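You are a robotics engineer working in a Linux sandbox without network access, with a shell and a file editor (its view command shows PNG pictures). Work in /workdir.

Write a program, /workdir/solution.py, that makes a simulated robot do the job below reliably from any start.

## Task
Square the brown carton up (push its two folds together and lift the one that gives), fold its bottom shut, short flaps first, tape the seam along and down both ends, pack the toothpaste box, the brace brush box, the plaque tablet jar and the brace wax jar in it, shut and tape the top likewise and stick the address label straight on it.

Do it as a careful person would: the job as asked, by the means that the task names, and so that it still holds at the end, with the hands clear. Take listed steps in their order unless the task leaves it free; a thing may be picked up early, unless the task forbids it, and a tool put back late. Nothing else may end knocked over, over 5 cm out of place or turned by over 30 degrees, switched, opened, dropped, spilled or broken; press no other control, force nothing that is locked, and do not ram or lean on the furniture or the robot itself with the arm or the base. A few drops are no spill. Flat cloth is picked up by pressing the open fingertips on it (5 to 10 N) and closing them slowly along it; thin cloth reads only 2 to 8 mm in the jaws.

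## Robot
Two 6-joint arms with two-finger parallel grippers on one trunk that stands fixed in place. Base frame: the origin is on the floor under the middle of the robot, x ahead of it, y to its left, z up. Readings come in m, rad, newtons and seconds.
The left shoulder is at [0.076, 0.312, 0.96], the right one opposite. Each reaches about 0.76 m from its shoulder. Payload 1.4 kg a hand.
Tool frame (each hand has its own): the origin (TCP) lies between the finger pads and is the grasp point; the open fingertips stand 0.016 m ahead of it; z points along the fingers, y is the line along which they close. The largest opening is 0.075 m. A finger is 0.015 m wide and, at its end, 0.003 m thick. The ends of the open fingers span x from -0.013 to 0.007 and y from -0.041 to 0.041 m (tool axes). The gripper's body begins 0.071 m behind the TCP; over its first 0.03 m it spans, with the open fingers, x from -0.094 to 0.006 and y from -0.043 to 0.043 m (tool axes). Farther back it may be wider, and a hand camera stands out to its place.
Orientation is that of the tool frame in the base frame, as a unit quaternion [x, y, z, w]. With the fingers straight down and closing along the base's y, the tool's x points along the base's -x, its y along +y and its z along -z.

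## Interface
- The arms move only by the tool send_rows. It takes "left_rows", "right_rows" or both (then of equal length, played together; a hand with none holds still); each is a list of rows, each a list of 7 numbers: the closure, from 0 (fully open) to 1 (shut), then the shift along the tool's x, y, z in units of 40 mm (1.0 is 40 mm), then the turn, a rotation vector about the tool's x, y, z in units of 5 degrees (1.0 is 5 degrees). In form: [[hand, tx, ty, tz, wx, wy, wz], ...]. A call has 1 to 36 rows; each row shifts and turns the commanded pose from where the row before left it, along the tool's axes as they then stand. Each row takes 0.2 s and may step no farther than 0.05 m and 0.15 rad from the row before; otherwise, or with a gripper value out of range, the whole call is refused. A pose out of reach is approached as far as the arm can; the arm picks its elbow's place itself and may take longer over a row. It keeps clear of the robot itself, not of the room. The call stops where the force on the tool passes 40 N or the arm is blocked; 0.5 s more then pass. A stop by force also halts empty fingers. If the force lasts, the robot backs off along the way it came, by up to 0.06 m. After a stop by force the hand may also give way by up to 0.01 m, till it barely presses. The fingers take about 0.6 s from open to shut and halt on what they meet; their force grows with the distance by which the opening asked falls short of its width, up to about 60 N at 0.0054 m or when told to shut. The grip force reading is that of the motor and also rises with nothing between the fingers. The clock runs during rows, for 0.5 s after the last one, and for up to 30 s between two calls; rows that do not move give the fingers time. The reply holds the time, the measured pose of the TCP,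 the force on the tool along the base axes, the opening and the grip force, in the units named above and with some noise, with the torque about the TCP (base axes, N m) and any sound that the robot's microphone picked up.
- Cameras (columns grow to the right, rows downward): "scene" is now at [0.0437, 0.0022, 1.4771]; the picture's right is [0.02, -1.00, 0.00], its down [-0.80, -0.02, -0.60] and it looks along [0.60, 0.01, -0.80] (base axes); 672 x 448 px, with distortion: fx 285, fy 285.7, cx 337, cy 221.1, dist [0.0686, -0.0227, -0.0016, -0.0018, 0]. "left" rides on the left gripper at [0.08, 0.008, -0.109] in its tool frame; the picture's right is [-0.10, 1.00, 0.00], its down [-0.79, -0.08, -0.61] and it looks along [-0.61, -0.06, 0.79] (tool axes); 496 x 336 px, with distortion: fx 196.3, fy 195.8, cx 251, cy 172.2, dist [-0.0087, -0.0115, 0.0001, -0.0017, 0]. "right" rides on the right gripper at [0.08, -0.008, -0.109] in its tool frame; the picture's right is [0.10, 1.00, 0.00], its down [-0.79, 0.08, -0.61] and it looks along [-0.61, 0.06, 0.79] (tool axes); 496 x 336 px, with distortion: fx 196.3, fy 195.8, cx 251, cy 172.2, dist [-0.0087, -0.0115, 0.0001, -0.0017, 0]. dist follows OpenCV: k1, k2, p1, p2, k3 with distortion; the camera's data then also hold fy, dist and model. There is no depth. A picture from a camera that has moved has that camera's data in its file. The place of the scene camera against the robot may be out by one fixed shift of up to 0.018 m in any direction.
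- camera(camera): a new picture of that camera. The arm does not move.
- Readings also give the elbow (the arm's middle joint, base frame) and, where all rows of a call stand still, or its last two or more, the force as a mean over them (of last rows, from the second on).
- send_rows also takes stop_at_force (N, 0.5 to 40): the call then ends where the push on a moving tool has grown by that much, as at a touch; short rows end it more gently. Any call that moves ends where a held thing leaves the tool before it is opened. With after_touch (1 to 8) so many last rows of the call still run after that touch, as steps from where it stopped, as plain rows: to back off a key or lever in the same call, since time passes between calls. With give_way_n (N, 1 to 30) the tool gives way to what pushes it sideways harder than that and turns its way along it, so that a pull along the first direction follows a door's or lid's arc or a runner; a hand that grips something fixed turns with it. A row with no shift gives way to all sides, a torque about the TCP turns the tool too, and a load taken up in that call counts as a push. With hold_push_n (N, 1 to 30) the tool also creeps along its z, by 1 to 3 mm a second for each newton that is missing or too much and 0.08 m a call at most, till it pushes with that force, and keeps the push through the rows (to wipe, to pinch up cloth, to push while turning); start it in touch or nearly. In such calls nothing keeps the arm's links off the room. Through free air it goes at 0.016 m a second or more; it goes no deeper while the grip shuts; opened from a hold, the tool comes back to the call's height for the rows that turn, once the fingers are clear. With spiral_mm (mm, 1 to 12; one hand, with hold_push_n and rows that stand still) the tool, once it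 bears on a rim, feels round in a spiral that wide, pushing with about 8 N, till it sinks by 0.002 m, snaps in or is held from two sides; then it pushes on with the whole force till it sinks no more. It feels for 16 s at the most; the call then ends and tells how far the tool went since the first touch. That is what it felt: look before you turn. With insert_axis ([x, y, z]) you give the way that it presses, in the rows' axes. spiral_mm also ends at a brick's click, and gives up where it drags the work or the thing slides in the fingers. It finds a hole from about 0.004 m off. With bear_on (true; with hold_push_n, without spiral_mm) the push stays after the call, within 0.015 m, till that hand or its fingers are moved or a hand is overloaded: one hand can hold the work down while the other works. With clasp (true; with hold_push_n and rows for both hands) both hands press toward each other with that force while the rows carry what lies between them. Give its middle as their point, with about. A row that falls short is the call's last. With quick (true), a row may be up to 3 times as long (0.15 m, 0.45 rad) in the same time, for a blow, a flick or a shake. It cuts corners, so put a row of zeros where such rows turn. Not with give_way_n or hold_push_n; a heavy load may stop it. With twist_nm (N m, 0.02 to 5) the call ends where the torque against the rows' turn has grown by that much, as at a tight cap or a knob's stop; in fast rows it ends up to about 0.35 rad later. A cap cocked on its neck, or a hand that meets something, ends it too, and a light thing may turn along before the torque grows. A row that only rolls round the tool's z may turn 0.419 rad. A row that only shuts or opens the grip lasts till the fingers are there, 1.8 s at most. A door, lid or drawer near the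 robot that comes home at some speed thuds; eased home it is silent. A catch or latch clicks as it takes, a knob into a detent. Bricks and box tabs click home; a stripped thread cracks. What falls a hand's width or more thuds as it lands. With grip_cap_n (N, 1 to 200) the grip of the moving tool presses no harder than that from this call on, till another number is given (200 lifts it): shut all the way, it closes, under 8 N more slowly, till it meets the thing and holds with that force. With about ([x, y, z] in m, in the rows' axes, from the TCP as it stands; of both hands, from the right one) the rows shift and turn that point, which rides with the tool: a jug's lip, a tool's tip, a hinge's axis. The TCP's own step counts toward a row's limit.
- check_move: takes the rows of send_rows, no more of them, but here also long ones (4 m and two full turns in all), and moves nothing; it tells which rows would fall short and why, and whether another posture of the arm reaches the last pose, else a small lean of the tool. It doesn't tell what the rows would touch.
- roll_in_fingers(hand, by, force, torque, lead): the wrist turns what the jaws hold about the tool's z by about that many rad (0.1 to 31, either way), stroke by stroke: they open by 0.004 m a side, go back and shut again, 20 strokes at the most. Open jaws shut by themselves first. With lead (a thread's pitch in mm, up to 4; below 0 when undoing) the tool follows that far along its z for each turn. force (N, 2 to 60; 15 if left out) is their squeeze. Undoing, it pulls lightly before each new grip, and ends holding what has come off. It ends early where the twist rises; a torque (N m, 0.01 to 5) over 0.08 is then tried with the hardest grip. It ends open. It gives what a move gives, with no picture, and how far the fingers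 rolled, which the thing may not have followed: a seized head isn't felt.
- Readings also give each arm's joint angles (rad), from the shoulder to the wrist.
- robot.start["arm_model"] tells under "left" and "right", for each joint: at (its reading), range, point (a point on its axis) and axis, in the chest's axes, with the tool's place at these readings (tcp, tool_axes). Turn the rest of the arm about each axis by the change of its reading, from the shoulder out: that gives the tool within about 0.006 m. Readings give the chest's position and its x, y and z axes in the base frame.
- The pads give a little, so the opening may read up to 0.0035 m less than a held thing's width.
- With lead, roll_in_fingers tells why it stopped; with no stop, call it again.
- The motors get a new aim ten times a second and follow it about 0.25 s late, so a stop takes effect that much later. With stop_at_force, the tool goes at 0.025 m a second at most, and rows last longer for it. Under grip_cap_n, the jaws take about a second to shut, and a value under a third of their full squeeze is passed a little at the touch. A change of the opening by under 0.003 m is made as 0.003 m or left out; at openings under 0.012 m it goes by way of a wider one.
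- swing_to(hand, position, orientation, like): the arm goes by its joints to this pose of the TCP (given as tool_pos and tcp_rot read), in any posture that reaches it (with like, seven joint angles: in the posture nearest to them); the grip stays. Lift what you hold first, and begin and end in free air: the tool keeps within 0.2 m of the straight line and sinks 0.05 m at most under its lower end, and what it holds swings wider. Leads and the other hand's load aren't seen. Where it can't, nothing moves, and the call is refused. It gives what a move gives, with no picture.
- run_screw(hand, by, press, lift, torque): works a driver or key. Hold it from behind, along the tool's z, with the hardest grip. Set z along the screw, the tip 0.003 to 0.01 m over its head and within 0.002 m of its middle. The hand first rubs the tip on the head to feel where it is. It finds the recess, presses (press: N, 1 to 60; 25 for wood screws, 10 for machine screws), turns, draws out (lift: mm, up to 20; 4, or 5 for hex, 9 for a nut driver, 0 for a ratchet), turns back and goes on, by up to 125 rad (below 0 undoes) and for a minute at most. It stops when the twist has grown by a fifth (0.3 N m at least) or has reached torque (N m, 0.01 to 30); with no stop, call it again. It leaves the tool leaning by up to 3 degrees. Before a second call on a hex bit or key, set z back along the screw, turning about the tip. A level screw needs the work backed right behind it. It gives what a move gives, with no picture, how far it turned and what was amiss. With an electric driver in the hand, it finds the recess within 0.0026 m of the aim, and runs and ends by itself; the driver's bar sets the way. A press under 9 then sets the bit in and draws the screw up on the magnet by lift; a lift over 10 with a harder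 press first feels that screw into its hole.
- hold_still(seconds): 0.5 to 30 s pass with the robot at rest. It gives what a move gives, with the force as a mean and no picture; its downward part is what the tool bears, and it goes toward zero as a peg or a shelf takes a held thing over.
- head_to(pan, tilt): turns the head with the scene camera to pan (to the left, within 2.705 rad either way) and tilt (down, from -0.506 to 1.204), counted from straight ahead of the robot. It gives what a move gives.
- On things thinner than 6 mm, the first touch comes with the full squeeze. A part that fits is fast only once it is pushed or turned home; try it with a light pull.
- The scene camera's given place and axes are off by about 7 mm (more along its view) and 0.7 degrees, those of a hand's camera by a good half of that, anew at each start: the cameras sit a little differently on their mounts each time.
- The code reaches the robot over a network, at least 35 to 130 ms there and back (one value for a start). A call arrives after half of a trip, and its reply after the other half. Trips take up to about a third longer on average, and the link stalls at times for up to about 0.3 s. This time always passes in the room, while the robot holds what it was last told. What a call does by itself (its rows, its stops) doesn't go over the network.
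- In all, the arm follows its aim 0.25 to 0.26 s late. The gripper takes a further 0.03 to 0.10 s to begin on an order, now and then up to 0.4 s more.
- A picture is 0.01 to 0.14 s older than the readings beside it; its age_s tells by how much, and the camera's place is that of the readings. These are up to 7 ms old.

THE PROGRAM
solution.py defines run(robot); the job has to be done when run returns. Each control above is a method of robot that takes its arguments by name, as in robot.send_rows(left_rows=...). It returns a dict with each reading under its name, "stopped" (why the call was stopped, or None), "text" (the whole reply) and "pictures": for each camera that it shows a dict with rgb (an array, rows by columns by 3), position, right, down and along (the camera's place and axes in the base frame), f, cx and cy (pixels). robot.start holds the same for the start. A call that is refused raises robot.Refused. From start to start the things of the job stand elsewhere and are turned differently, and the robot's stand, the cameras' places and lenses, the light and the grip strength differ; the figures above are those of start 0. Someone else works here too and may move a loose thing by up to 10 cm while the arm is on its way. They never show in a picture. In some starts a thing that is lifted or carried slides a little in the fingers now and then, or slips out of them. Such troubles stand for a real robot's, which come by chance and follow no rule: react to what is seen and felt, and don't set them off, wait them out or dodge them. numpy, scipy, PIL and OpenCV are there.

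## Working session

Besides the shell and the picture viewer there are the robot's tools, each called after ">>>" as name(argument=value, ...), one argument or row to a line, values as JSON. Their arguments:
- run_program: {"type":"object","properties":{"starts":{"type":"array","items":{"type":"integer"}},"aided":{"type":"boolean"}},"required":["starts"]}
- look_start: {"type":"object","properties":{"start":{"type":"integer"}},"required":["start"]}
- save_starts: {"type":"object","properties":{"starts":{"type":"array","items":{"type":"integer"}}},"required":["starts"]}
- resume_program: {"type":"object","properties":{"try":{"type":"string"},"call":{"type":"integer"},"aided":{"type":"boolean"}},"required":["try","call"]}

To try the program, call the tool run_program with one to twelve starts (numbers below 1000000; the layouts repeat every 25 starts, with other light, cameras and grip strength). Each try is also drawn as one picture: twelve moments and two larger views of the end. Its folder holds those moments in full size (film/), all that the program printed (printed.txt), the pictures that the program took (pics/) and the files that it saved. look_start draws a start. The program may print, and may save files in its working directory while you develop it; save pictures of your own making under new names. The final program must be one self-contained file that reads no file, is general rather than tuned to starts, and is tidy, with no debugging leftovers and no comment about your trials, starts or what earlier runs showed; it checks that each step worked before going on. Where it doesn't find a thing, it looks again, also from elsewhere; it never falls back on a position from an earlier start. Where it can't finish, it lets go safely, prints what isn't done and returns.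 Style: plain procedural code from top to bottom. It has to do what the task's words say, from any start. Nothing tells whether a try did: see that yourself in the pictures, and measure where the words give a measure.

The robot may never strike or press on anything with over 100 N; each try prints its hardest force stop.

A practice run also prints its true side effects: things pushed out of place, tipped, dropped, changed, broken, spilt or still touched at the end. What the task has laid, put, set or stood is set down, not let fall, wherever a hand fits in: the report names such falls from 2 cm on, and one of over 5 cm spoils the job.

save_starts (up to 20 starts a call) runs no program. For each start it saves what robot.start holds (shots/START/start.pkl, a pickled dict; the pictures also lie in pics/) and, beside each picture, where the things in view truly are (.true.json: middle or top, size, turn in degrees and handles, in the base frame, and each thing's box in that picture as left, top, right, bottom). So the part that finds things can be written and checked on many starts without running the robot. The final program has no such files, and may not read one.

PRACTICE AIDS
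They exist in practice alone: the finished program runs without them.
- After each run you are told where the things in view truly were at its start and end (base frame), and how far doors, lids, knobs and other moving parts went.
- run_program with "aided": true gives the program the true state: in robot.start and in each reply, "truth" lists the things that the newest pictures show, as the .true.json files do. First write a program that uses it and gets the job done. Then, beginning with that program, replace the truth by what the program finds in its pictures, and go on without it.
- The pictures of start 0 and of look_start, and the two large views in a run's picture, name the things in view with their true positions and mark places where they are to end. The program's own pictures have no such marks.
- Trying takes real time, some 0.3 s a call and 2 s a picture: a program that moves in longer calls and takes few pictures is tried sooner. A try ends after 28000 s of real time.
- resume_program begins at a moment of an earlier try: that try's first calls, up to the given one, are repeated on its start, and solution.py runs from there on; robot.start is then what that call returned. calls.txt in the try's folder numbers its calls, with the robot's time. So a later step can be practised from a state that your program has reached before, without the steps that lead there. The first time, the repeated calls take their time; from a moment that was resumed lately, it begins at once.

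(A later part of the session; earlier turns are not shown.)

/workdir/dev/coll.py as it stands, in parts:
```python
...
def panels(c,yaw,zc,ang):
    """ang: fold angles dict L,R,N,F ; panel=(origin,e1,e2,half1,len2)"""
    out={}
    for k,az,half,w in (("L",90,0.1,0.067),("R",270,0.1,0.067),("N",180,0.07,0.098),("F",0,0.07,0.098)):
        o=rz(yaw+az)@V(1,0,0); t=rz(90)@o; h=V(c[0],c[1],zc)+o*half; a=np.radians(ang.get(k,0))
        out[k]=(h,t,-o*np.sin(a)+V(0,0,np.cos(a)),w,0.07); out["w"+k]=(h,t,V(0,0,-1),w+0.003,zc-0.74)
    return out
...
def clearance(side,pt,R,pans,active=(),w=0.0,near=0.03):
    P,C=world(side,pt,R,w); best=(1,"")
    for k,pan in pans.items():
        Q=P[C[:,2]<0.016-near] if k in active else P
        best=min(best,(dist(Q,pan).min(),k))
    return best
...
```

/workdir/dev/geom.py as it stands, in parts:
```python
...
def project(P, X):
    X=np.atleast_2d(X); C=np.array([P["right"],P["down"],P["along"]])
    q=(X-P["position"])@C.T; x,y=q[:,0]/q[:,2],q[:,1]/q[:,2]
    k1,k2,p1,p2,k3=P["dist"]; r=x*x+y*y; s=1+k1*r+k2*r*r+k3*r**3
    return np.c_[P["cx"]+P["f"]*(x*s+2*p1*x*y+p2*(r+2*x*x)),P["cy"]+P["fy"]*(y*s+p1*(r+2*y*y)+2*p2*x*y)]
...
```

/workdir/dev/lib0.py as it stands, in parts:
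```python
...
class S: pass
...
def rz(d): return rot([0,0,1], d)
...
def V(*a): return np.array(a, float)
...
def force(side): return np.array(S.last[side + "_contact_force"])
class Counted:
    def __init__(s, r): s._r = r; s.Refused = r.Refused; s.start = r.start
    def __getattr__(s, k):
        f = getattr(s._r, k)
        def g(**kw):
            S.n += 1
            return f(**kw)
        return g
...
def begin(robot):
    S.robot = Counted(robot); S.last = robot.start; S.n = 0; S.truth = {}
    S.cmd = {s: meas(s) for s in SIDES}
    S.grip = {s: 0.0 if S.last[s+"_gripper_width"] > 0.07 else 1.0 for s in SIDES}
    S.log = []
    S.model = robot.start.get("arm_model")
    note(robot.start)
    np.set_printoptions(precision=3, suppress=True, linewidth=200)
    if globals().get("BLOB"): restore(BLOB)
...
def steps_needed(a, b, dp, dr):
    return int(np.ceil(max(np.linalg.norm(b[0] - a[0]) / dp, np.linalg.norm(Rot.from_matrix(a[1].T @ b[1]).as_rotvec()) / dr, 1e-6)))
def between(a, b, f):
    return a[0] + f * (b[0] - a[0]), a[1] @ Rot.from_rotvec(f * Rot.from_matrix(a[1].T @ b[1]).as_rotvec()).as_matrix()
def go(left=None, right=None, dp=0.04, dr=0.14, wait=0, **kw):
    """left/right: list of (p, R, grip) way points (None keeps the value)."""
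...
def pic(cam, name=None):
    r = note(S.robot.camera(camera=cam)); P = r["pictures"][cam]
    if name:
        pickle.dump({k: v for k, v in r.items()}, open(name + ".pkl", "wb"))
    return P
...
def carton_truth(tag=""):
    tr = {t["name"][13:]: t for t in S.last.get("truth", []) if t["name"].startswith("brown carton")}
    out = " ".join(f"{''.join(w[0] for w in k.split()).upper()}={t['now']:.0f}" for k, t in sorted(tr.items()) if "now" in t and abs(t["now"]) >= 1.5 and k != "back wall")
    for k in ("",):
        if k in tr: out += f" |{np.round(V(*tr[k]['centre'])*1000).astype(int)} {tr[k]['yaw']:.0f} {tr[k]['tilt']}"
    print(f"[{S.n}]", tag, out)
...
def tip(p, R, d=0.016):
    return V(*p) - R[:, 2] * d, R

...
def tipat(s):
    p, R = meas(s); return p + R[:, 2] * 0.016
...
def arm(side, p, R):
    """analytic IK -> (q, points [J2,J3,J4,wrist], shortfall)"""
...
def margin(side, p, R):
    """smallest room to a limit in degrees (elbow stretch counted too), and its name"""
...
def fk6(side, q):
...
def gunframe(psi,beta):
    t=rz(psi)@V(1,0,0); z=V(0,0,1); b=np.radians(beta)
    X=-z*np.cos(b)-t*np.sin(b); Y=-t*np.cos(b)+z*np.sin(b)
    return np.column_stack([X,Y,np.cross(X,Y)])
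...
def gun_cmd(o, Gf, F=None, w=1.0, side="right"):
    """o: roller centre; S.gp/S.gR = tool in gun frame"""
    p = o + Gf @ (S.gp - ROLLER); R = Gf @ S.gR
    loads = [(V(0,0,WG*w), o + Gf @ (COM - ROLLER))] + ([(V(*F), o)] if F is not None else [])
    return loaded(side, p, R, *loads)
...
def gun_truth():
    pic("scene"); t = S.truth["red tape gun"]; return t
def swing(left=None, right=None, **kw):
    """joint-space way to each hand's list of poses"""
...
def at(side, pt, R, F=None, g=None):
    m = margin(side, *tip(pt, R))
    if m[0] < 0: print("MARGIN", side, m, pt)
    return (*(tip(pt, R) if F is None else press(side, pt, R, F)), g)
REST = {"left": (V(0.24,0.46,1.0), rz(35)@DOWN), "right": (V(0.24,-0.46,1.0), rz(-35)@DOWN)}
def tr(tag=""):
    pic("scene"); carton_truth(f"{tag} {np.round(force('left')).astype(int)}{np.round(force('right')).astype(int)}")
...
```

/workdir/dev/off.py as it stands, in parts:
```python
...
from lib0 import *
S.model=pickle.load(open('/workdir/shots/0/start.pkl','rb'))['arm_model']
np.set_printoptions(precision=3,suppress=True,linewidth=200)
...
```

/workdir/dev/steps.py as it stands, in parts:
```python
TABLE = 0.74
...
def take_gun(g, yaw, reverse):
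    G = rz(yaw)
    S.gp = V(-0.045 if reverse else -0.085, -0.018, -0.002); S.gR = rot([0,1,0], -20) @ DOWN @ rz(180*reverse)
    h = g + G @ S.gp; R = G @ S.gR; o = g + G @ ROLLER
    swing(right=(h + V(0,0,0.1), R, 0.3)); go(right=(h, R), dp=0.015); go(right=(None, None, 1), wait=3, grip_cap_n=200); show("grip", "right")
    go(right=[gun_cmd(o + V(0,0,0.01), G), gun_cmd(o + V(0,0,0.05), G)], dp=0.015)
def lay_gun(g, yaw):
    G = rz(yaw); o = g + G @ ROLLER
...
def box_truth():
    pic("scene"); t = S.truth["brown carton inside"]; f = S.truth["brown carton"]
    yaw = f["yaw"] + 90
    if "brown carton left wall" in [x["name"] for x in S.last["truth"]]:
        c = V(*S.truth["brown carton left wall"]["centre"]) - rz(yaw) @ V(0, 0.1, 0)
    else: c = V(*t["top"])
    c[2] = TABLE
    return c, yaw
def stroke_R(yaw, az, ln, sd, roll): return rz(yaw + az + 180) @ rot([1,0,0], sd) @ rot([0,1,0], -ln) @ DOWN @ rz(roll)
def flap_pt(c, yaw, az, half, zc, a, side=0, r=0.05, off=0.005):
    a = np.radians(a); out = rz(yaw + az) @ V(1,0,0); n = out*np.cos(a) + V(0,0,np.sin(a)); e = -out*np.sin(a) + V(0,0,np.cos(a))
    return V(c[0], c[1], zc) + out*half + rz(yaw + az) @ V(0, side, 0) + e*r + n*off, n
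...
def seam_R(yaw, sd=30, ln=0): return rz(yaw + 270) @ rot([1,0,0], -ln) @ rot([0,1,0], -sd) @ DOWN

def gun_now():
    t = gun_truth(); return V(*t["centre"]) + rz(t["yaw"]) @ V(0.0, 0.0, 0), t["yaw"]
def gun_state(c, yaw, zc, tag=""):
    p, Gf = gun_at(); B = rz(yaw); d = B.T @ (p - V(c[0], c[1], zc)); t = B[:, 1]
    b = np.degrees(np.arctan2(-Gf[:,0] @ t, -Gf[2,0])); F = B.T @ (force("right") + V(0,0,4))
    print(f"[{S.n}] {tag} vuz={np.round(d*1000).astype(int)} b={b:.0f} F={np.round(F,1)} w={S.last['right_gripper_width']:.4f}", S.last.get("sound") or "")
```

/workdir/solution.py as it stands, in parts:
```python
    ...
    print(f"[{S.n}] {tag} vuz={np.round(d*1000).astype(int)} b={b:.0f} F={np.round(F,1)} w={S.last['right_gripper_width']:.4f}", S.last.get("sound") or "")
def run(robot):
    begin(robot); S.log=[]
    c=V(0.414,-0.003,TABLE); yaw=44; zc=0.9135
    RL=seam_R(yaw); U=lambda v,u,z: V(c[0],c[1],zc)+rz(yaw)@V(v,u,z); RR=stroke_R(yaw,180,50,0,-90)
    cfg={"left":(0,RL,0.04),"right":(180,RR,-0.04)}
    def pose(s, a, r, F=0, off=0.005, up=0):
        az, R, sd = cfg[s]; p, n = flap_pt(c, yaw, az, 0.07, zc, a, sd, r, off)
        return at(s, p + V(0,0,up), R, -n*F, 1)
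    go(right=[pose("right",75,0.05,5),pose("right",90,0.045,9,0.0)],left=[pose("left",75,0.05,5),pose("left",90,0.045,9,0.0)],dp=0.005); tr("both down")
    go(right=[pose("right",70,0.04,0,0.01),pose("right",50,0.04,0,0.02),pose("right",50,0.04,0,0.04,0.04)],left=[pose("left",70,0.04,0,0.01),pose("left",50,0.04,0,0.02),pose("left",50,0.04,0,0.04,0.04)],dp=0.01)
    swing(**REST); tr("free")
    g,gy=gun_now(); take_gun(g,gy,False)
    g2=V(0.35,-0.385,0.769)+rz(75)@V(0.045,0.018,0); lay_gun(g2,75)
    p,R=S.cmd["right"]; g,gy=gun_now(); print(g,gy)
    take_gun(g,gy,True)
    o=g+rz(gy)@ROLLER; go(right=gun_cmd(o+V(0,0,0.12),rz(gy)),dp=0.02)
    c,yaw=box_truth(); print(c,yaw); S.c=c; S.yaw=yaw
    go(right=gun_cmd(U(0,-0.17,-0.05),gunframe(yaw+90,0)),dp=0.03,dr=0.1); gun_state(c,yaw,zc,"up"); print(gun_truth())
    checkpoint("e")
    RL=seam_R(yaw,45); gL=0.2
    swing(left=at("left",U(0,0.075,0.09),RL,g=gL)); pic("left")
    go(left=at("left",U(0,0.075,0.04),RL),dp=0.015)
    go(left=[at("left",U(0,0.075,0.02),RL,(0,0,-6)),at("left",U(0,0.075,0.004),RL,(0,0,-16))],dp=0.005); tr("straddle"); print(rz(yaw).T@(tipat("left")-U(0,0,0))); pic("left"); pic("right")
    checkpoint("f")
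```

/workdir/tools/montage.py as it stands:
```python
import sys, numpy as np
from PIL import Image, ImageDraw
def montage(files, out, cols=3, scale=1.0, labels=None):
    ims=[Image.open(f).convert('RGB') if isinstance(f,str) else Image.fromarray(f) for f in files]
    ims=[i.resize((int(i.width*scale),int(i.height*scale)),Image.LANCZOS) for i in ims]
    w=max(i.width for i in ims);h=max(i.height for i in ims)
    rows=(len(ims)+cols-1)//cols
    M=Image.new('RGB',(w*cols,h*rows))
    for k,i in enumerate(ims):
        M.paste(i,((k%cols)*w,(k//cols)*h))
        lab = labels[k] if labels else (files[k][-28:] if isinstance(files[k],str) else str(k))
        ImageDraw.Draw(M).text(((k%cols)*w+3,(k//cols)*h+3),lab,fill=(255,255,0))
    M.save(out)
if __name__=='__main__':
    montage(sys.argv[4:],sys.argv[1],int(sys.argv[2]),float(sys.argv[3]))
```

>>> resume_program(
  try="runs/041_start1",
  call=121,
  aided=true,
)

```text
start 1: the program ran to its end; ended at 234 s after 30 calls; force stops 0; side effects: pk gun is still touched; picture: runs/042_start1/film.png
truly, at the start (base frame, m): brown carton middle [0.454, 0.01, 0.742], turned -90.0 degrees; toothpaste box middle [0.559, 0.249, 0.759], turned -91.0 degrees; brown carton inside top [0.409, 0.01, 0.813], turned -90.0 degrees; brace brush box middle [0.476, 0.251, 0.755], turned -91.0 degrees; plaque tablet jar middle [0.382, 0.292, 0.764], turned -91.0 degrees; brace wax jar middle [0.381, 0.214, 0.76], turned -91.0 degrees; address label middle [0.452, -0.475, 0.815], turned -99.0 degrees; folded teal t-shirt middle [0.444, 0.482, 0.792], turned -90.0 degrees; folded teal t-shirt middle [0.445, 0.483, 0.771], turned -89.0 degrees; label feeder middle [0.483, -0.479, 0.777], turned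 -99.0 degrees; folded teal t-shirt middle [0.449, 0.476, 0.75], turned -91.0 degrees; red tape gun middle [0.463, -0.299, 0.769], turned 2.0 degrees; brown carton back bottom flap middle [0.368, -0.13, 0.751], turned to 0.0 degrees (shut 90.0, open 0.0); white goods tray middle [0.461, 0.251, 0.745], turned -91.0 degrees; brown carton back wall middle [0.454, -0.13, 0.751], turned to 178.0 degrees (shut 90.0, open 0.0)
truly, at the end (base frame, m): brown carton middle [0.405, -0.05, 0.861], turned -32.0 degrees; toothpaste box middle [0.559, 0.249, 0.759], turned -91.0 degrees; brown carton inside top [0.443, 0.01, 0.906], turned -32.0 degrees; brace brush box middle [0.476, 0.251, 0.755], turned -91.0 degrees; plaque tablet jar middle [0.382, 0.292, 0.764], turned -91.0 degrees; brace wax jar middle [0.381, 0.214, 0.76], turned -91.0 degrees; address label middle [0.452, -0.475, 0.815], turned -99.0 degrees; red tape gun middle [0.572, -0.153, 1.006], turned 76.0 degrees; brown carton left wall middle [0.36, 0.063, 0.861], turned to 87.2 degrees (shut 90.0, open 0.0); brown carton left top flap middle [0.36, 0.063, 0.779], turned to 0.0 degrees (shut 90.0, open 0.0); brown carton left bottom flap middle [0.389, 0.043, 0.909], turned to 89.2 degrees (shut 90.0, open 0.0); brown carton right bottom flap middle [0.502, -0.025, 0.909], turned to 88.6 degrees (shut 90.0, open 0.0); brown carton back wall middle [0.487, 0.068, 0.861], turned to 92.8 degrees (shut 90.0, open 0.0); brown carton right wall middle [0.532, -0.046, 0.861], turned to 87.2 degrees (shut 90.0, open 0.0); brown carton front bottom flap middle [0.419, -0.028, 0.936], turned to 48.9 degrees (shut 90.0, open 0.0); brown carton back bottom flap middle [0.473, 0.045, 0.936], turned to 48.6 degrees (shut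 90.0, open 0.0)
truly, parts that move: brown carton back bottom flap turns from 90 (shut) to 0 (open) degrees: 0 at the start, -1.5 to 90.3 on the way, 48.6 at the end; brown carton back wall turns from 90 (shut) to 0 (open) degrees: 178 at the start, 92.4 to 178 on the way, 92.8 at the end; brown carton right bottom flap turns from 90 (shut) to 0 (open) degrees: 88.7 at the start, 88.2 to 90 on the way, 88.6 at the end; brown carton left bottom flap turns from 90 (shut) to 0 (open) degrees: 91.7 at the start, 89.2 to 91.7 on the way, 89.2 at the end; brown carton front bottom flap turns from 90 (shut) to 0 (open) degrees: -0.6 at the start, -0.6 to 90.3 on the way, 48.9 at the end; brown carton left wall turns from 90 (shut) to 0 (open) degrees: 87.2 at the start, 87.2 to 87.6 on the way, 87.2 at the end; brown carton right wall turns from 90 (shut) to 0 (open) degrees: 87.2 at the start, 87.2 to 87.6 on the way, 87.2 at the end; brown carton left top flap turns from 90 (shut) to 0 (open) degrees: 0 at the start, 0 to 0 on the way, 0 at the end
[123] both down [ 0  1 12][ 0  0 11] BBF=90 FBF=90 FTF=5 LBF=90 LW=88 RBF=90 RW=88 |[362 -50 861] -46 90
[126] free [1 1 0][0 0 0] LBF=89 LW=87 |[364 -47 861] -46 90
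[130] grip | r p=[ 0.377 -0.314  0.769] e=[-1  0  2] r=[-0.7 -0.3 -0.3] F=[-0.5  0.7 -0.6] w=0.0218
[ 0.346 -0.335  0.769] 77.0
[139] grip | r p=[ 0.352 -0.381  0.77 ] e=[-1  2  3] r=[-0.  -0.2  0.1] F=[-0.2  0.9  0.1] w=0.0218
[0.416 0.003 0.74 ] 44.0
[143] up vuz=[  -1 -168  -47] b=0 F=[ 1.1 -1.3  0.6] w=0.0218 
{'name': 'red tape gun', 'centre': [0.572, -0.154, 1.006], 'size': [0.307, 0.125, 0.058], 'yaw': 80.0, 'tilt': 90, 'foot_top_z': [0.852, 1.16], 'handles': [[0.559, -0.143, 1.099]]}
CHECKPOINT e 144
[149] straddle [0 0 0][ 0  0 -4] BBF=49 FBF=49 LBF=89 LW=87 RBF=89 RW=87 |[405 -50 861] -32 90
[-0.013  0.164 -0.067]
CHECKPOINT f 151
```

```bash
cd /workdir && python3 tools/last.py --film -c 4 -s 0.7; tail -12 runs/042_start1/calls.txt
```

```text
/workdir/runs/042_start1 12
140 213.4 s send_rows
141 214.9 s send_rows
142 215.0 s camera
143 221.7 s send_rows
144 221.8 s camera
145 225.3 s send_rows
146 225.4 s camera
147 226.9 s send_rows
148 233.1 s send_rows
149 233.3 s camera
150 233.4 s camera
151 233.5 s camera
```

View /workdir/runs/042_start1/film.png

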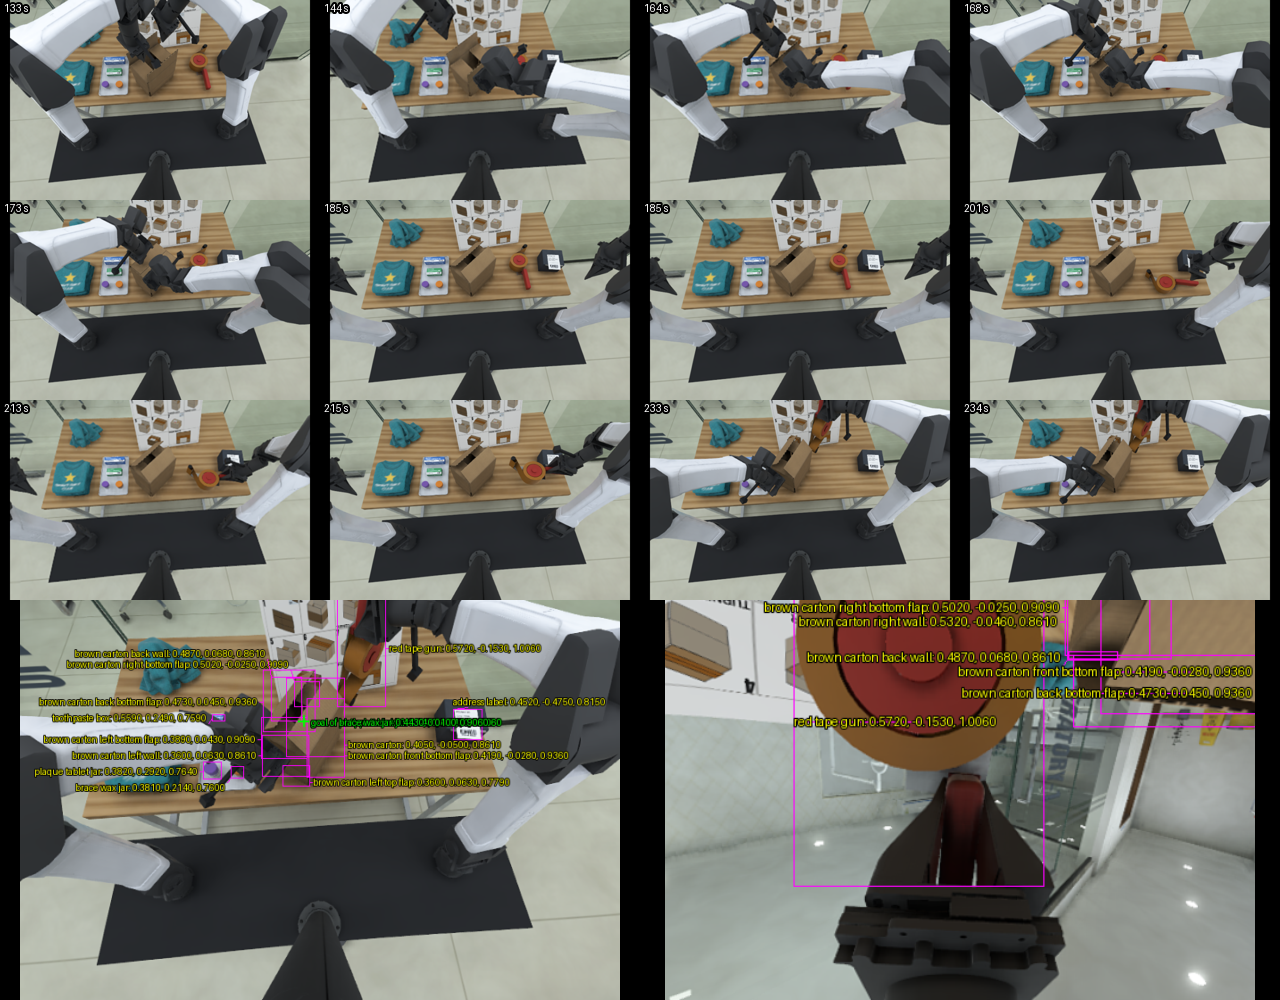

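```bash
cd /workdir && ls runs/042_start1/pics | tail -12; python3 tools/last.py -c 2 -s 1.3 -i=-5,-4,-3,-2,-1
```

```text
179_scene.json
179_scene.png
181_scene.json
181_scene.png
183_left.json
183_left.png
186_scene.json
186_scene.png
187_left.json
187_left.png
188_right.json
188_right.png
/workdir/runs/042_start1 5
```

View /workdir/tmp/m.png

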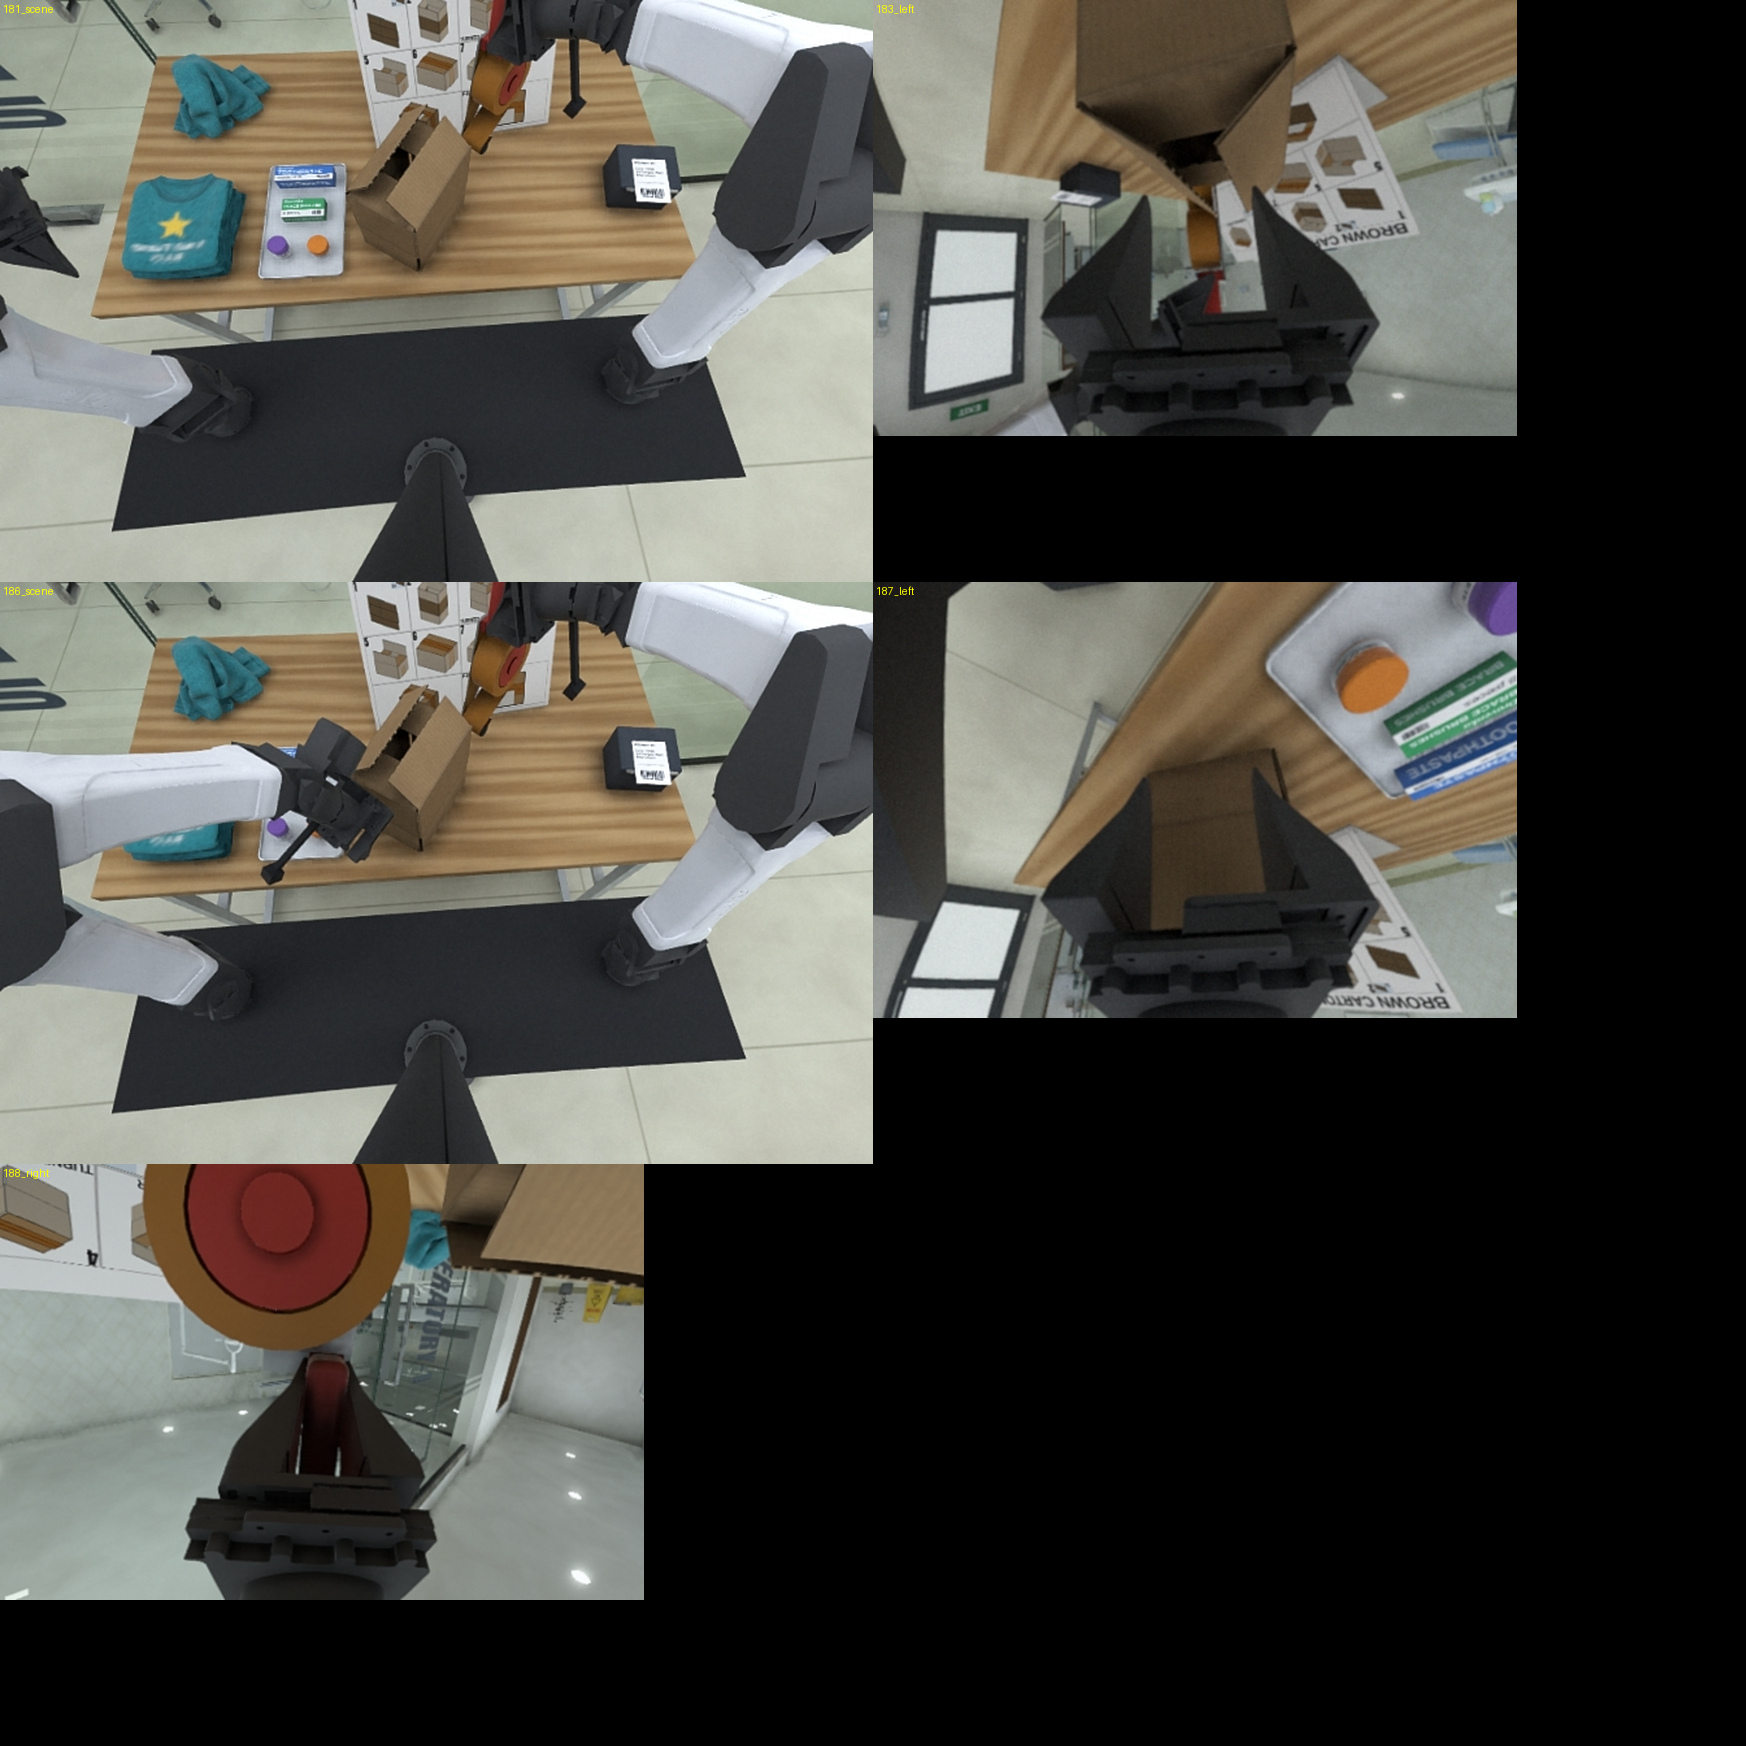

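```bash
cd /workdir && cat runs/042_start1/pics/183_left.json | head -c 900; cat > dev/ov.py <<'EOF'
import sys,json,glob; sys.path.insert(0,'/workdir/dev')
from coll import *
from geom import project
from PIL import Image, ImageDraw
def load(run,name):
    f=glob.glob(f'/workdir/runs/{run:03d}_*/pics/{name}*.png')[0]; P=json.load(open(f[:-3]+'json'))
    P={k:(np.array(v) if isinstance(v,list) else v) for k,v in P.items()}; P['rgb']=np.array(Image.open(f).convert('RGB')); return P
def draw(P,segs,out='/workdir/tmp/m.png',s=2,col=(255,255,0),im=None):
    im=im or Image.fromarray(P['rgb']).resize((P['rgb'].shape[1]*s,P['rgb'].shape[0]*s),Image.BICUBIC); d=ImageDraw.Draw(im)
    for a,b in segs:
        X=np.linspace(a,b,10)
        if ((X-P['position'])@P['along']).min()<0.01: continue
        d.line([tuple((p+0.5)*s) for p in project(P,X)],fill=col)
    im.save(out); return im
def pan_segs(pans):
    out=[]
    for h,t,e,w,l in pans.values():
        q=[h-t*w,h+t*w,h+t*w+e*l,h-t*w+e*l]; out+=[(q[i],q[(i+1)%4]) for i in range(4)]
    return out
EOF
python3 - <<'EOF'
import sys; sys.path.insert(0,'/workdir/dev')
from ov import *
P=load(42,'183_left'); print(P['position'])
draw(P,pan_segs(panels(V(0.416,0.003,0.74),44,0.9135,dict(L=90,R=90,N=49,F=49))))
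EOF
```

```text
{"position": [0.2668, 0.1665, 1.0358], "right": [0.7576, 0.6492, 0.0677], "down": [0.0336, -0.1424, 0.9893], "along": [0.6519, -0.7472, -0.1297], "f": 196.3, "cx": 251.0, "cy": 172.2, "fy": 195.8, "dist": [-0.0087, -0.0115, 0.0001, -0.0017, 0], "model": "radial", "age_s": 0.032}[0.267 0.167 1.036]
```

View /workdir/tmp/m.png

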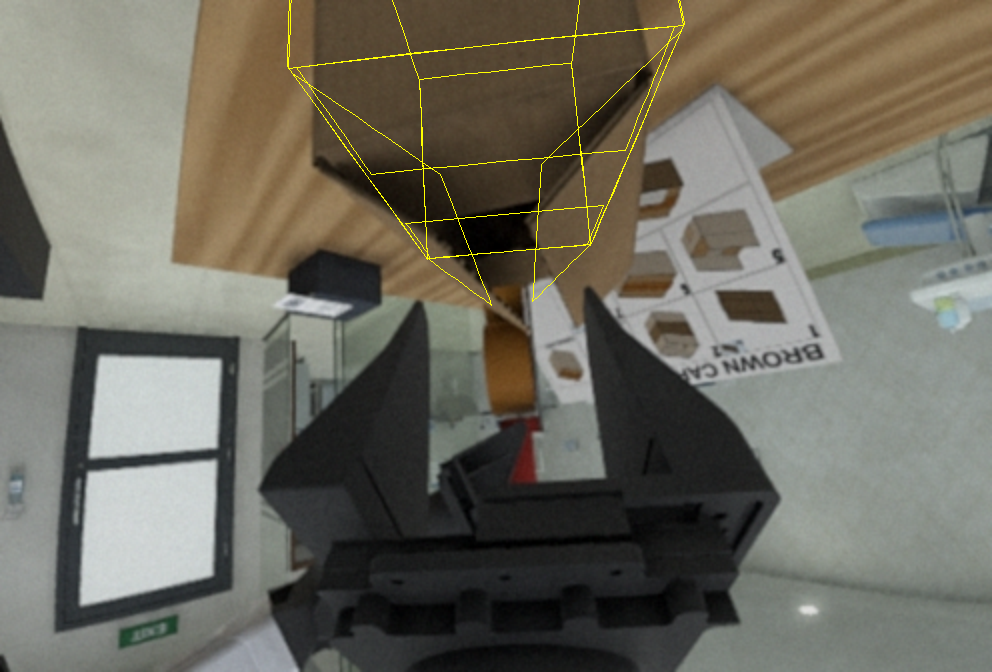

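```bash
cd /workdir && python3 - <<'EOF'
import sys; sys.path.insert(0,'/workdir/dev')
from ov import *
exec(open('dev/steps.py').read())
c=V(0.416,0.003,0.74); yaw=44; zc=0.9135; U=lambda v,u,z: V(c[0],c[1],zc)+rz(yaw)@V(v,u,z)
pans=panels(c,yaw,zc,dict(L=90,R=90,N=49,F=49))
for sd in (45,35):
  for h in (0.09,0.14):
    RL=seam_R(yaw,sd); a=arm("left",*REST["left"])[0]; b=arm("left",*tip(U(0,0.075,h),RL))[0]; print(sd,h,margin("left",*tip(U(0,0.075,h),RL)))
    for f in np.linspace(0,1,7):
        p,R=fk6("left",a+(b-a)*f)[:2]; t=p+R[:,2]*0.016; print("  ",t,clearance("left",t,R,pans,w=0.06))
EOF
```

```text
45 0.09 (np.float64(57.671303116189655), 'J4')
   [0.24  0.46  0.984] (np.float64(0.3431711204336762), 'wF')
   [0.296 0.425 0.977] (np.float64(0.2909861138074625), 'wF')
   [0.344 0.373 0.974] (np.float64(0.22979235109488175), 'wF')
   [0.379 0.306 0.976] (np.float64(0.1626364023401748), 'wF')
   [0.397 0.227 0.981] (np.float64(0.09900673071885452), 'wF')
   [0.392 0.142 0.99 ] (np.float64(0.04295592035623371), 'F')
   [0.364 0.057 1.003] (np.float64(0.04251325208271993), 'F')
45 0.14 (np.float64(46.363104147581986), 'J4')
   [0.24  0.46  0.984] (np.float64(0.3431711204336762), 'wF')
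   [0.296 0.425 0.985] (np.float64(0.29289717739134813), 'wF')
   [0.344 0.373 0.991] (np.float64(0.23464832037505878), 'wF')
   [0.38  0.306 1.   ] (np.float64(0.17371978469078372), 'wF')
   [0.397 0.227 1.014] (np.float64(0.1202797535743306), 'F')
   [0.392 0.142 1.032] (np.float64(0.07703888015657628), 'F')
   [0.364 0.057 1.053] (np.float64(0.09142599382039138), 'F')
35 0.09 (np.float64(43.02117833903536), 'J4')
   [0.24  0.46  0.984] (np.float64(0.3431711204336762), 'wF')
   [0.295 0.425 0.981] (np.float64(0.29196984014953115), 'wF')
   [0.342 0.373 0.98 ] (np.float64(0.2317434207683658), 'wF')
   [0.376 0.307 0.982] (np.float64(0.16556264706084642), 'wF')
   [0.394 0.228 0.987] (np.float64(0.10398030419878039), 'wF')
   [0.39  0.143 0.994] (np.float64(0.04618072492034222), 'F')
   [0.364 0.057 1.003] (np.float64(0.04314586773958641), 'F')
35 0.14 (np.float64(31.416615586352474), 'J4')
   [0.24  0.46  0.984] (np.float64(0.3431711204336762), 'wF')
   [0.295 0.425 0.989] (np.float64(0.29410384411591783), 'wF')
   [0.343 0.374 0.997] (np.float64(0.2371875253608133), 'wF')
   [0.378 0.307 1.007] (np.float64(0.17773915237831792), 'wF')
   [0.395 0.228 1.02 ] (np.float64(0.12492142492438689), 'F')
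   [0.391 0.143 1.036] (np.float64(0.08093239583697508), 'F')
   [0.364 0.057 1.053] (np.float64(0.09208229092791402), 'F')
```

```bash
cd /workdir && python3 tools/last.py -k scene -c 3 -s 2 --crop 200,30,520,260 -i=-3,-2,-1
```

```text
/workdir/runs/042_start1 3
```

View /workdir/tmp/m.png

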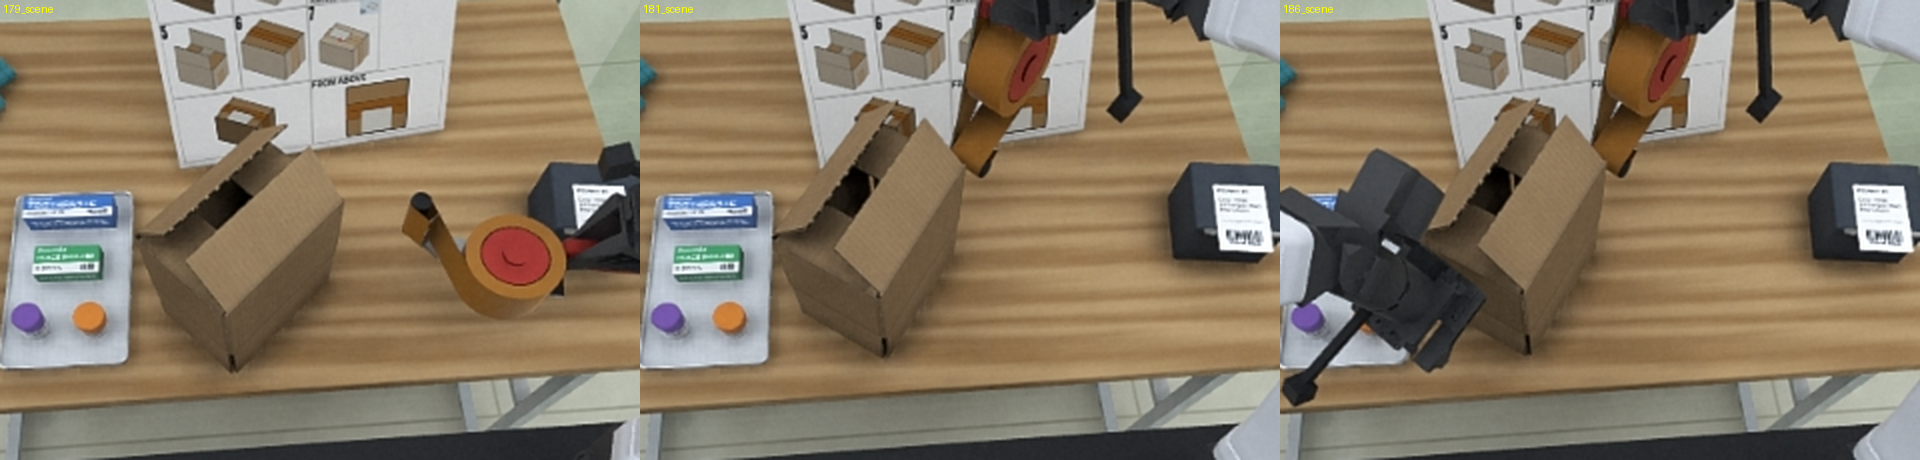

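```bash
cd /workdir && python3 - <<'EOF'
s=open('dev/lib0.py').read()
s=s.replace("""        def g(**kw):
            S.n += 1""","""        def g(**kw):
            SNAP[S.n] = snapshot()
            S.n += 1""")
s=s.replace("class Counted:","""SNAP = {}
def snapshot():
    return pickle.dumps({k: v for k, v in vars(S).items() if k not in ("robot", "last", "log", "truth") and not k.startswith("__")})
def dump():
    SNAP[S.n] = snapshot(); pickle.dump(SNAP, open("snap.pkl", "wb"))
class Counted:""")
s+='''
def gun_go(way, dp=0.02, dr=0.1, left=None, **kw):
    """way: list of (roller, Gf, F); straight for the roller"""
    out = []; cur = S.gun
    for w in way if isinstance(way, list) else [way]:
        w = (w[0], w[1], V(*w[2]) if len(w) > 2 else V(0,0,0)); n = max(steps_needed(cur, w, dp, dr), int(np.linalg.norm(w[2] - cur[2]) / 2))
        for k in range(1, n + 1):
            o, Gf = between(cur, w, k / n); out.append(gun_cmd(o, Gf, cur[2] + (w[2] - cur[2]) * k / n))
            m = margin("right", *out[-1])
            if m[0] < 0: print("MARGIN gun", m, o)
        cur = w
    S.gun = cur
    return go(right=out, left=left, dp=0.049, dr=0.149, **kw)
'''
open('dev/lib0.py','w').write(s)
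s=open('dev/steps.py').read()
s=s.replace("""gun_cmd(o + V(0,0,0.05), G)], dp=0.015)
def lay_gun""","""gun_cmd(o + V(0,0,0.05), G)], dp=0.015); S.gun = (o + V(0,0,0.05), G, V(0,0,0))
def lay_gun""")
open('dev/steps.py','w').write(s)
EOF
cat > tools/mk.py <<'EOF'
import sys,glob,base64,zlib,os,pickle
# mk.py exp.py [run ckname|call]
os.chdir('/workdir')
src=open('dev/lib0.py').read()+'\n'
src+='MODEL = %r\n'%pickle.load(open('shots/0/start.pkl','rb'))['arm_model']
if len(sys.argv)>2:
    d=glob.glob(f'runs/{int(sys.argv[2]):03d}_*')[0]
    if sys.argv[3].isdigit(): blob=pickle.load(open(d+'/snap.pkl','rb'))[int(sys.argv[3])]; n=sys.argv[3]
    else:
        f=glob.glob(f'{d}/**/ck_{sys.argv[3]}_*.pkl',recursive=True)[0]; blob=open(f,'rb').read(); n=f.split('_')[-1][:-4]
    src+='BLOB = %r\n'%base64.b64encode(zlib.compress(blob))
    print('resume',d,n)
src+=open('dev/steps.py').read()+open(sys.argv[1]).read().replace('def run(robot)','def main(robot)')
src+='\ndef run(robot):\n    try: main(robot)\n    finally: dump()\n'
open('solution.py','w').write(src)
EOF
cat > dev/e1.py <<'EOF'
def run(robot):
    begin(robot); S.log=[]
    c=V(0.414,-0.003,TABLE); yaw=44; zc=0.9135
    RL=seam_R(yaw); U=lambda v,u,z: V(c[0],c[1],zc)+rz(yaw)@V(v,u,z); RR=stroke_R(yaw,180,50,0,-90)
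    cfg={"left":(0,RL,0.04),"right":(180,RR,-0.04)}
    def pose(s, a, r, F=0, off=0.005, up=0):
        az, R, sd = cfg[s]; p, n = flap_pt(c, yaw, az, 0.07, zc, a, sd, r, off)
        return at(s, p + V(0,0,up), R, -n*F, 1)
    go(right=[pose("right",75,0.05,5),pose("right",90,0.045,9,0.0)],left=[pose("left",75,0.05,5),pose("left",90,0.045,9,0.0)],dp=0.005); tr("both down")
    go(right=[pose("right",70,0.04,0,0.01),pose("right",50,0.04,0,0.02),pose("right",50,0.04,0,0.04,0.04)],left=[pose("left",70,0.04,0,0.01),pose("left",50,0.04,0,0.02),pose("left",50,0.04,0,0.04,0.04)],dp=0.01)
    swing(**REST); tr("free")
    g,gy=gun_now(); take_gun(g,gy,False)
    g2=V(0.35,-0.385,0.769)+rz(75)@V(0.045,0.018,0); lay_gun(g2,75)
    p,R=S.cmd["right"]; g,gy=gun_now(); print(g,gy)
    take_gun(g,gy,True)
    c,yaw=box_truth(); print(c,yaw); S.c=c; S.yaw=yaw
    gun_go([(S.gun[0]+V(0.02,-0.02,0.05),S.gun[1]),(U(-0.02,-0.2,-0.06),gunframe(yaw+90,0)),(U(0,-0.15,-0.05),gunframe(yaw+90,0))]); gun_state(c,yaw,zc,"up"); print(gun_truth()); carton_truth()
    RL=seam_R(yaw,35); gL=0.2
    swing(left=at("left",U(0,0.06,0.09),RL,g=gL)); pic("left")
    go(left=at("left",U(0,0.06,0.04),RL),dp=0.015)
    for z,F in ((0.025,2),(0.012,8),(0.004,16)):
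        go(left=at("left",U(0,0.06,z),RL,(0,0,-F)),dp=0.005); tr(f"straddle {np.round(1000*rz(yaw).T@(tipat('left')-U(0,0,0)))}")
    pic("left"); pic("right")
EOF
python3 tools/mk.py dev/e1.py 41 e
```

```text
resume runs/041_start1 121
```

>>> resume_program(
  try="runs/041_start1",
  call=121,
  aided=true,
)

```text
start 1: the program ran to its end; ended at 234 s after 33 calls; force stops 0; side effects: pk carton back bottom is still touched; pk carton front bottom is still touched; pk gun is still touched; picture: runs/043_start1/film.png
truly, at the start (base frame, m): brown carton middle [0.454, 0.01, 0.742], turned -90.0 degrees; toothpaste box middle [0.559, 0.249, 0.759], turned -91.0 degrees; brown carton inside top [0.409, 0.01, 0.813], turned -90.0 degrees; brace brush box middle [0.476, 0.251, 0.755], turned -91.0 degrees; plaque tablet jar middle [0.382, 0.292, 0.764], turned -91.0 degrees; brace wax jar middle [0.381, 0.214, 0.76], turned -91.0 degrees; address label middle [0.452, -0.475, 0.815], turned -99.0 degrees; folded teal t-shirt middle [0.444, 0.482, 0.792], turned -90.0 degrees; folded teal t-shirt middle [0.445, 0.483, 0.771], turned -89.0 degrees; label feeder middle [0.483, -0.479, 0.777], turned -99.0 degrees; folded teal t-shirt middle [0.449, 0.476, 0.75], turned -91.0 degrees; red tape gun middle [0.463, -0.299, 0.769], turned 2.0 degrees; brown carton back bottom flap middle [0.368, -0.13, 0.751], turned to 0.0 degrees (shut 90.0, open 0.0); white goods tray middle [0.461, 0.251, 0.745], turned -91.0 degrees; brown carton back wall middle [0.454, -0.13, 0.751], turned to 178.0 degrees (shut 90.0, open 0.0)
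truly, at the end (base frame, m): brown carton middle [0.364, -0.046, 0.861], turned -46.0 degrees; toothpaste box middle [0.559, 0.249, 0.759], turned -91.0 degrees; brown carton inside top [0.416, 0.004, 0.906], turned -46.0 degrees; brace brush box middle [0.476, 0.251, 0.755], turned -91.0 degrees; plaque tablet jar middle [0.382, 0.292, 0.764], turned -91.0 degrees; brace wax jar middle [0.381, 0.214, 0.76], turned -91.0 degrees; address label middle [0.452, -0.475, 0.815], turned -99.0 degrees; brown carton left bottom flap middle [0.371, 0.048, 0.908], turned to 90.0 degrees (shut 90.0, open 0.0); red tape gun middle [0.56, -0.136, 0.999], turned 164.0 degrees; brown carton left wall middle [0.348, 0.075, 0.861], turned to 87.5 degrees (shut 90.0, open 0.0); brown carton back bottom flap middle [0.446, 0.024, 0.916], turned to 83.1 degrees (shut 90.0, open 0.0); brown carton front bottom flap middle [0.39, -0.022, 0.912], turned to 90.3 degrees (shut 90.0, open 0.0); brown carton back wall middle [0.472, 0.049, 0.861], turned to 92.5 degrees (shut 90.0, open 0.0); brown carton right bottom flap middle [0.465, -0.045, 0.908], turned to 90.0 degrees (shut 90.0, open 0.0); brown carton left top flap middle [0.348, 0.075, 0.779], turned to 0.0 degrees (shut 90.0, open 0.0); brown carton back top flap middle [0.472, 0.049, 0.775], turned to 0.3 degrees (shut 90.0, open 0.0)
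truly, parts that move: brown carton back bottom flap turns from 90 (shut) to 0 (open) degrees: 0 at the start, 0 to 90.3 on the way, 83.1 at the end; brown carton back wall turns from 90 (shut) to 0 (open) degrees: 178 at the start, 92.4 to 178 on the way, 92.5 at the end; brown carton front bottom flap turns from 90 (shut) to 0 (open) degrees: 59 at the start, 49 to 90.3 on the way, 90.3 at the end; brown carton left bottom flap turns from 90 (shut) to 0 (open) degrees: 89.3 at the start, 89.3 to 90 on the way, 90 at the end; brown carton left wall turns from 90 (shut) to 0 (open) degrees: 87.5 at the start, 87.5 to 87.6 on the way, 87.5 at the end; brown carton right bottom flap turns from 90 (shut) to 0 (open) degrees: 88.3 at the start, 88.3 to 90 on the way, 90 at the end; brown carton right wall turns from 90 (shut) to 0 (open) degrees: 87.5 at the start, 87.5 to 87.6 on the way, 87.5 at the end; brown carton front top flap turns from 90 (shut) to 0 (open) degrees: 0.8 at the start, 0.8 to 4.8 on the way, 2 at the end
[123] both down [ 0  1 11][ 0  1 11] BBF=90 FBF=90 FTF=5 LBF=90 LW=88 RBF=90 RW=88 |[362 -50 861] -46 90
[126] free [2 2 1][ 1 -1  0] FBF=49 LBF=89 LW=88 |[364 -47 861] -46 90
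[130] grip | r p=[ 0.379 -0.314  0.769] e=[0 0 2] r=[-0.6 -0.6 -0.2] F=[-1.2 -0.2 -0.6] w=0.0218
[ 0.345 -0.337  0.769] 78.0
[139] grip | r p=[ 0.352 -0.383  0.77 ] e=[-1  1  3] r=[-0.3 -0.2 -0.1] F=[-1.   0.3  0.5] w=0.0218
[0.416 0.003 0.74 ] 44.0
[142] up vuz=[   0 -147  -52] b=0 F=[1.  0.3 0.5] w=0.0218 
{'name': 'red tape gun', 'centre': [0.56, -0.136, 0.999], 'size': [0.307, 0.125, 0.058], 'yaw': 158.0, 'tilt': 90, 'foot_top_z': [0.845, 1.153], 'handles': [[0.548, -0.124, 1.092]]}
[143]  BBF=49 FBF=49 LBF=89 RBF=88 RW=88 |[364 -47 861] -46 90
[148] straddle [ 0. 59. 35.] [-1  1  4][ 2  1 -4] BBF=54 FBF=69 LBF=89 LW=88 RBF=89 RW=88 |[365 -46 861] -46 90
[150] straddle [ 3. 60. 19.] [ 1 -1  9][ 1  0 -4] BBF=72 FBF=85 LBF=90 LW=88 RBF=89 |[364 -46 861] -46 90
[152] straddle [ 0. 63. 11.] [-1  2 19][ 0  0 -4] BBF=83 FBF=90 LBF=90 LW=88 RBF=90 |[364 -46 861] -46 90
```

```bash
cd /workdir; python3 tools/last.py -c 2 -s 1.3 -i=-7,-3,-2,-1
```

```text
/workdir/runs/043_start1 4
```

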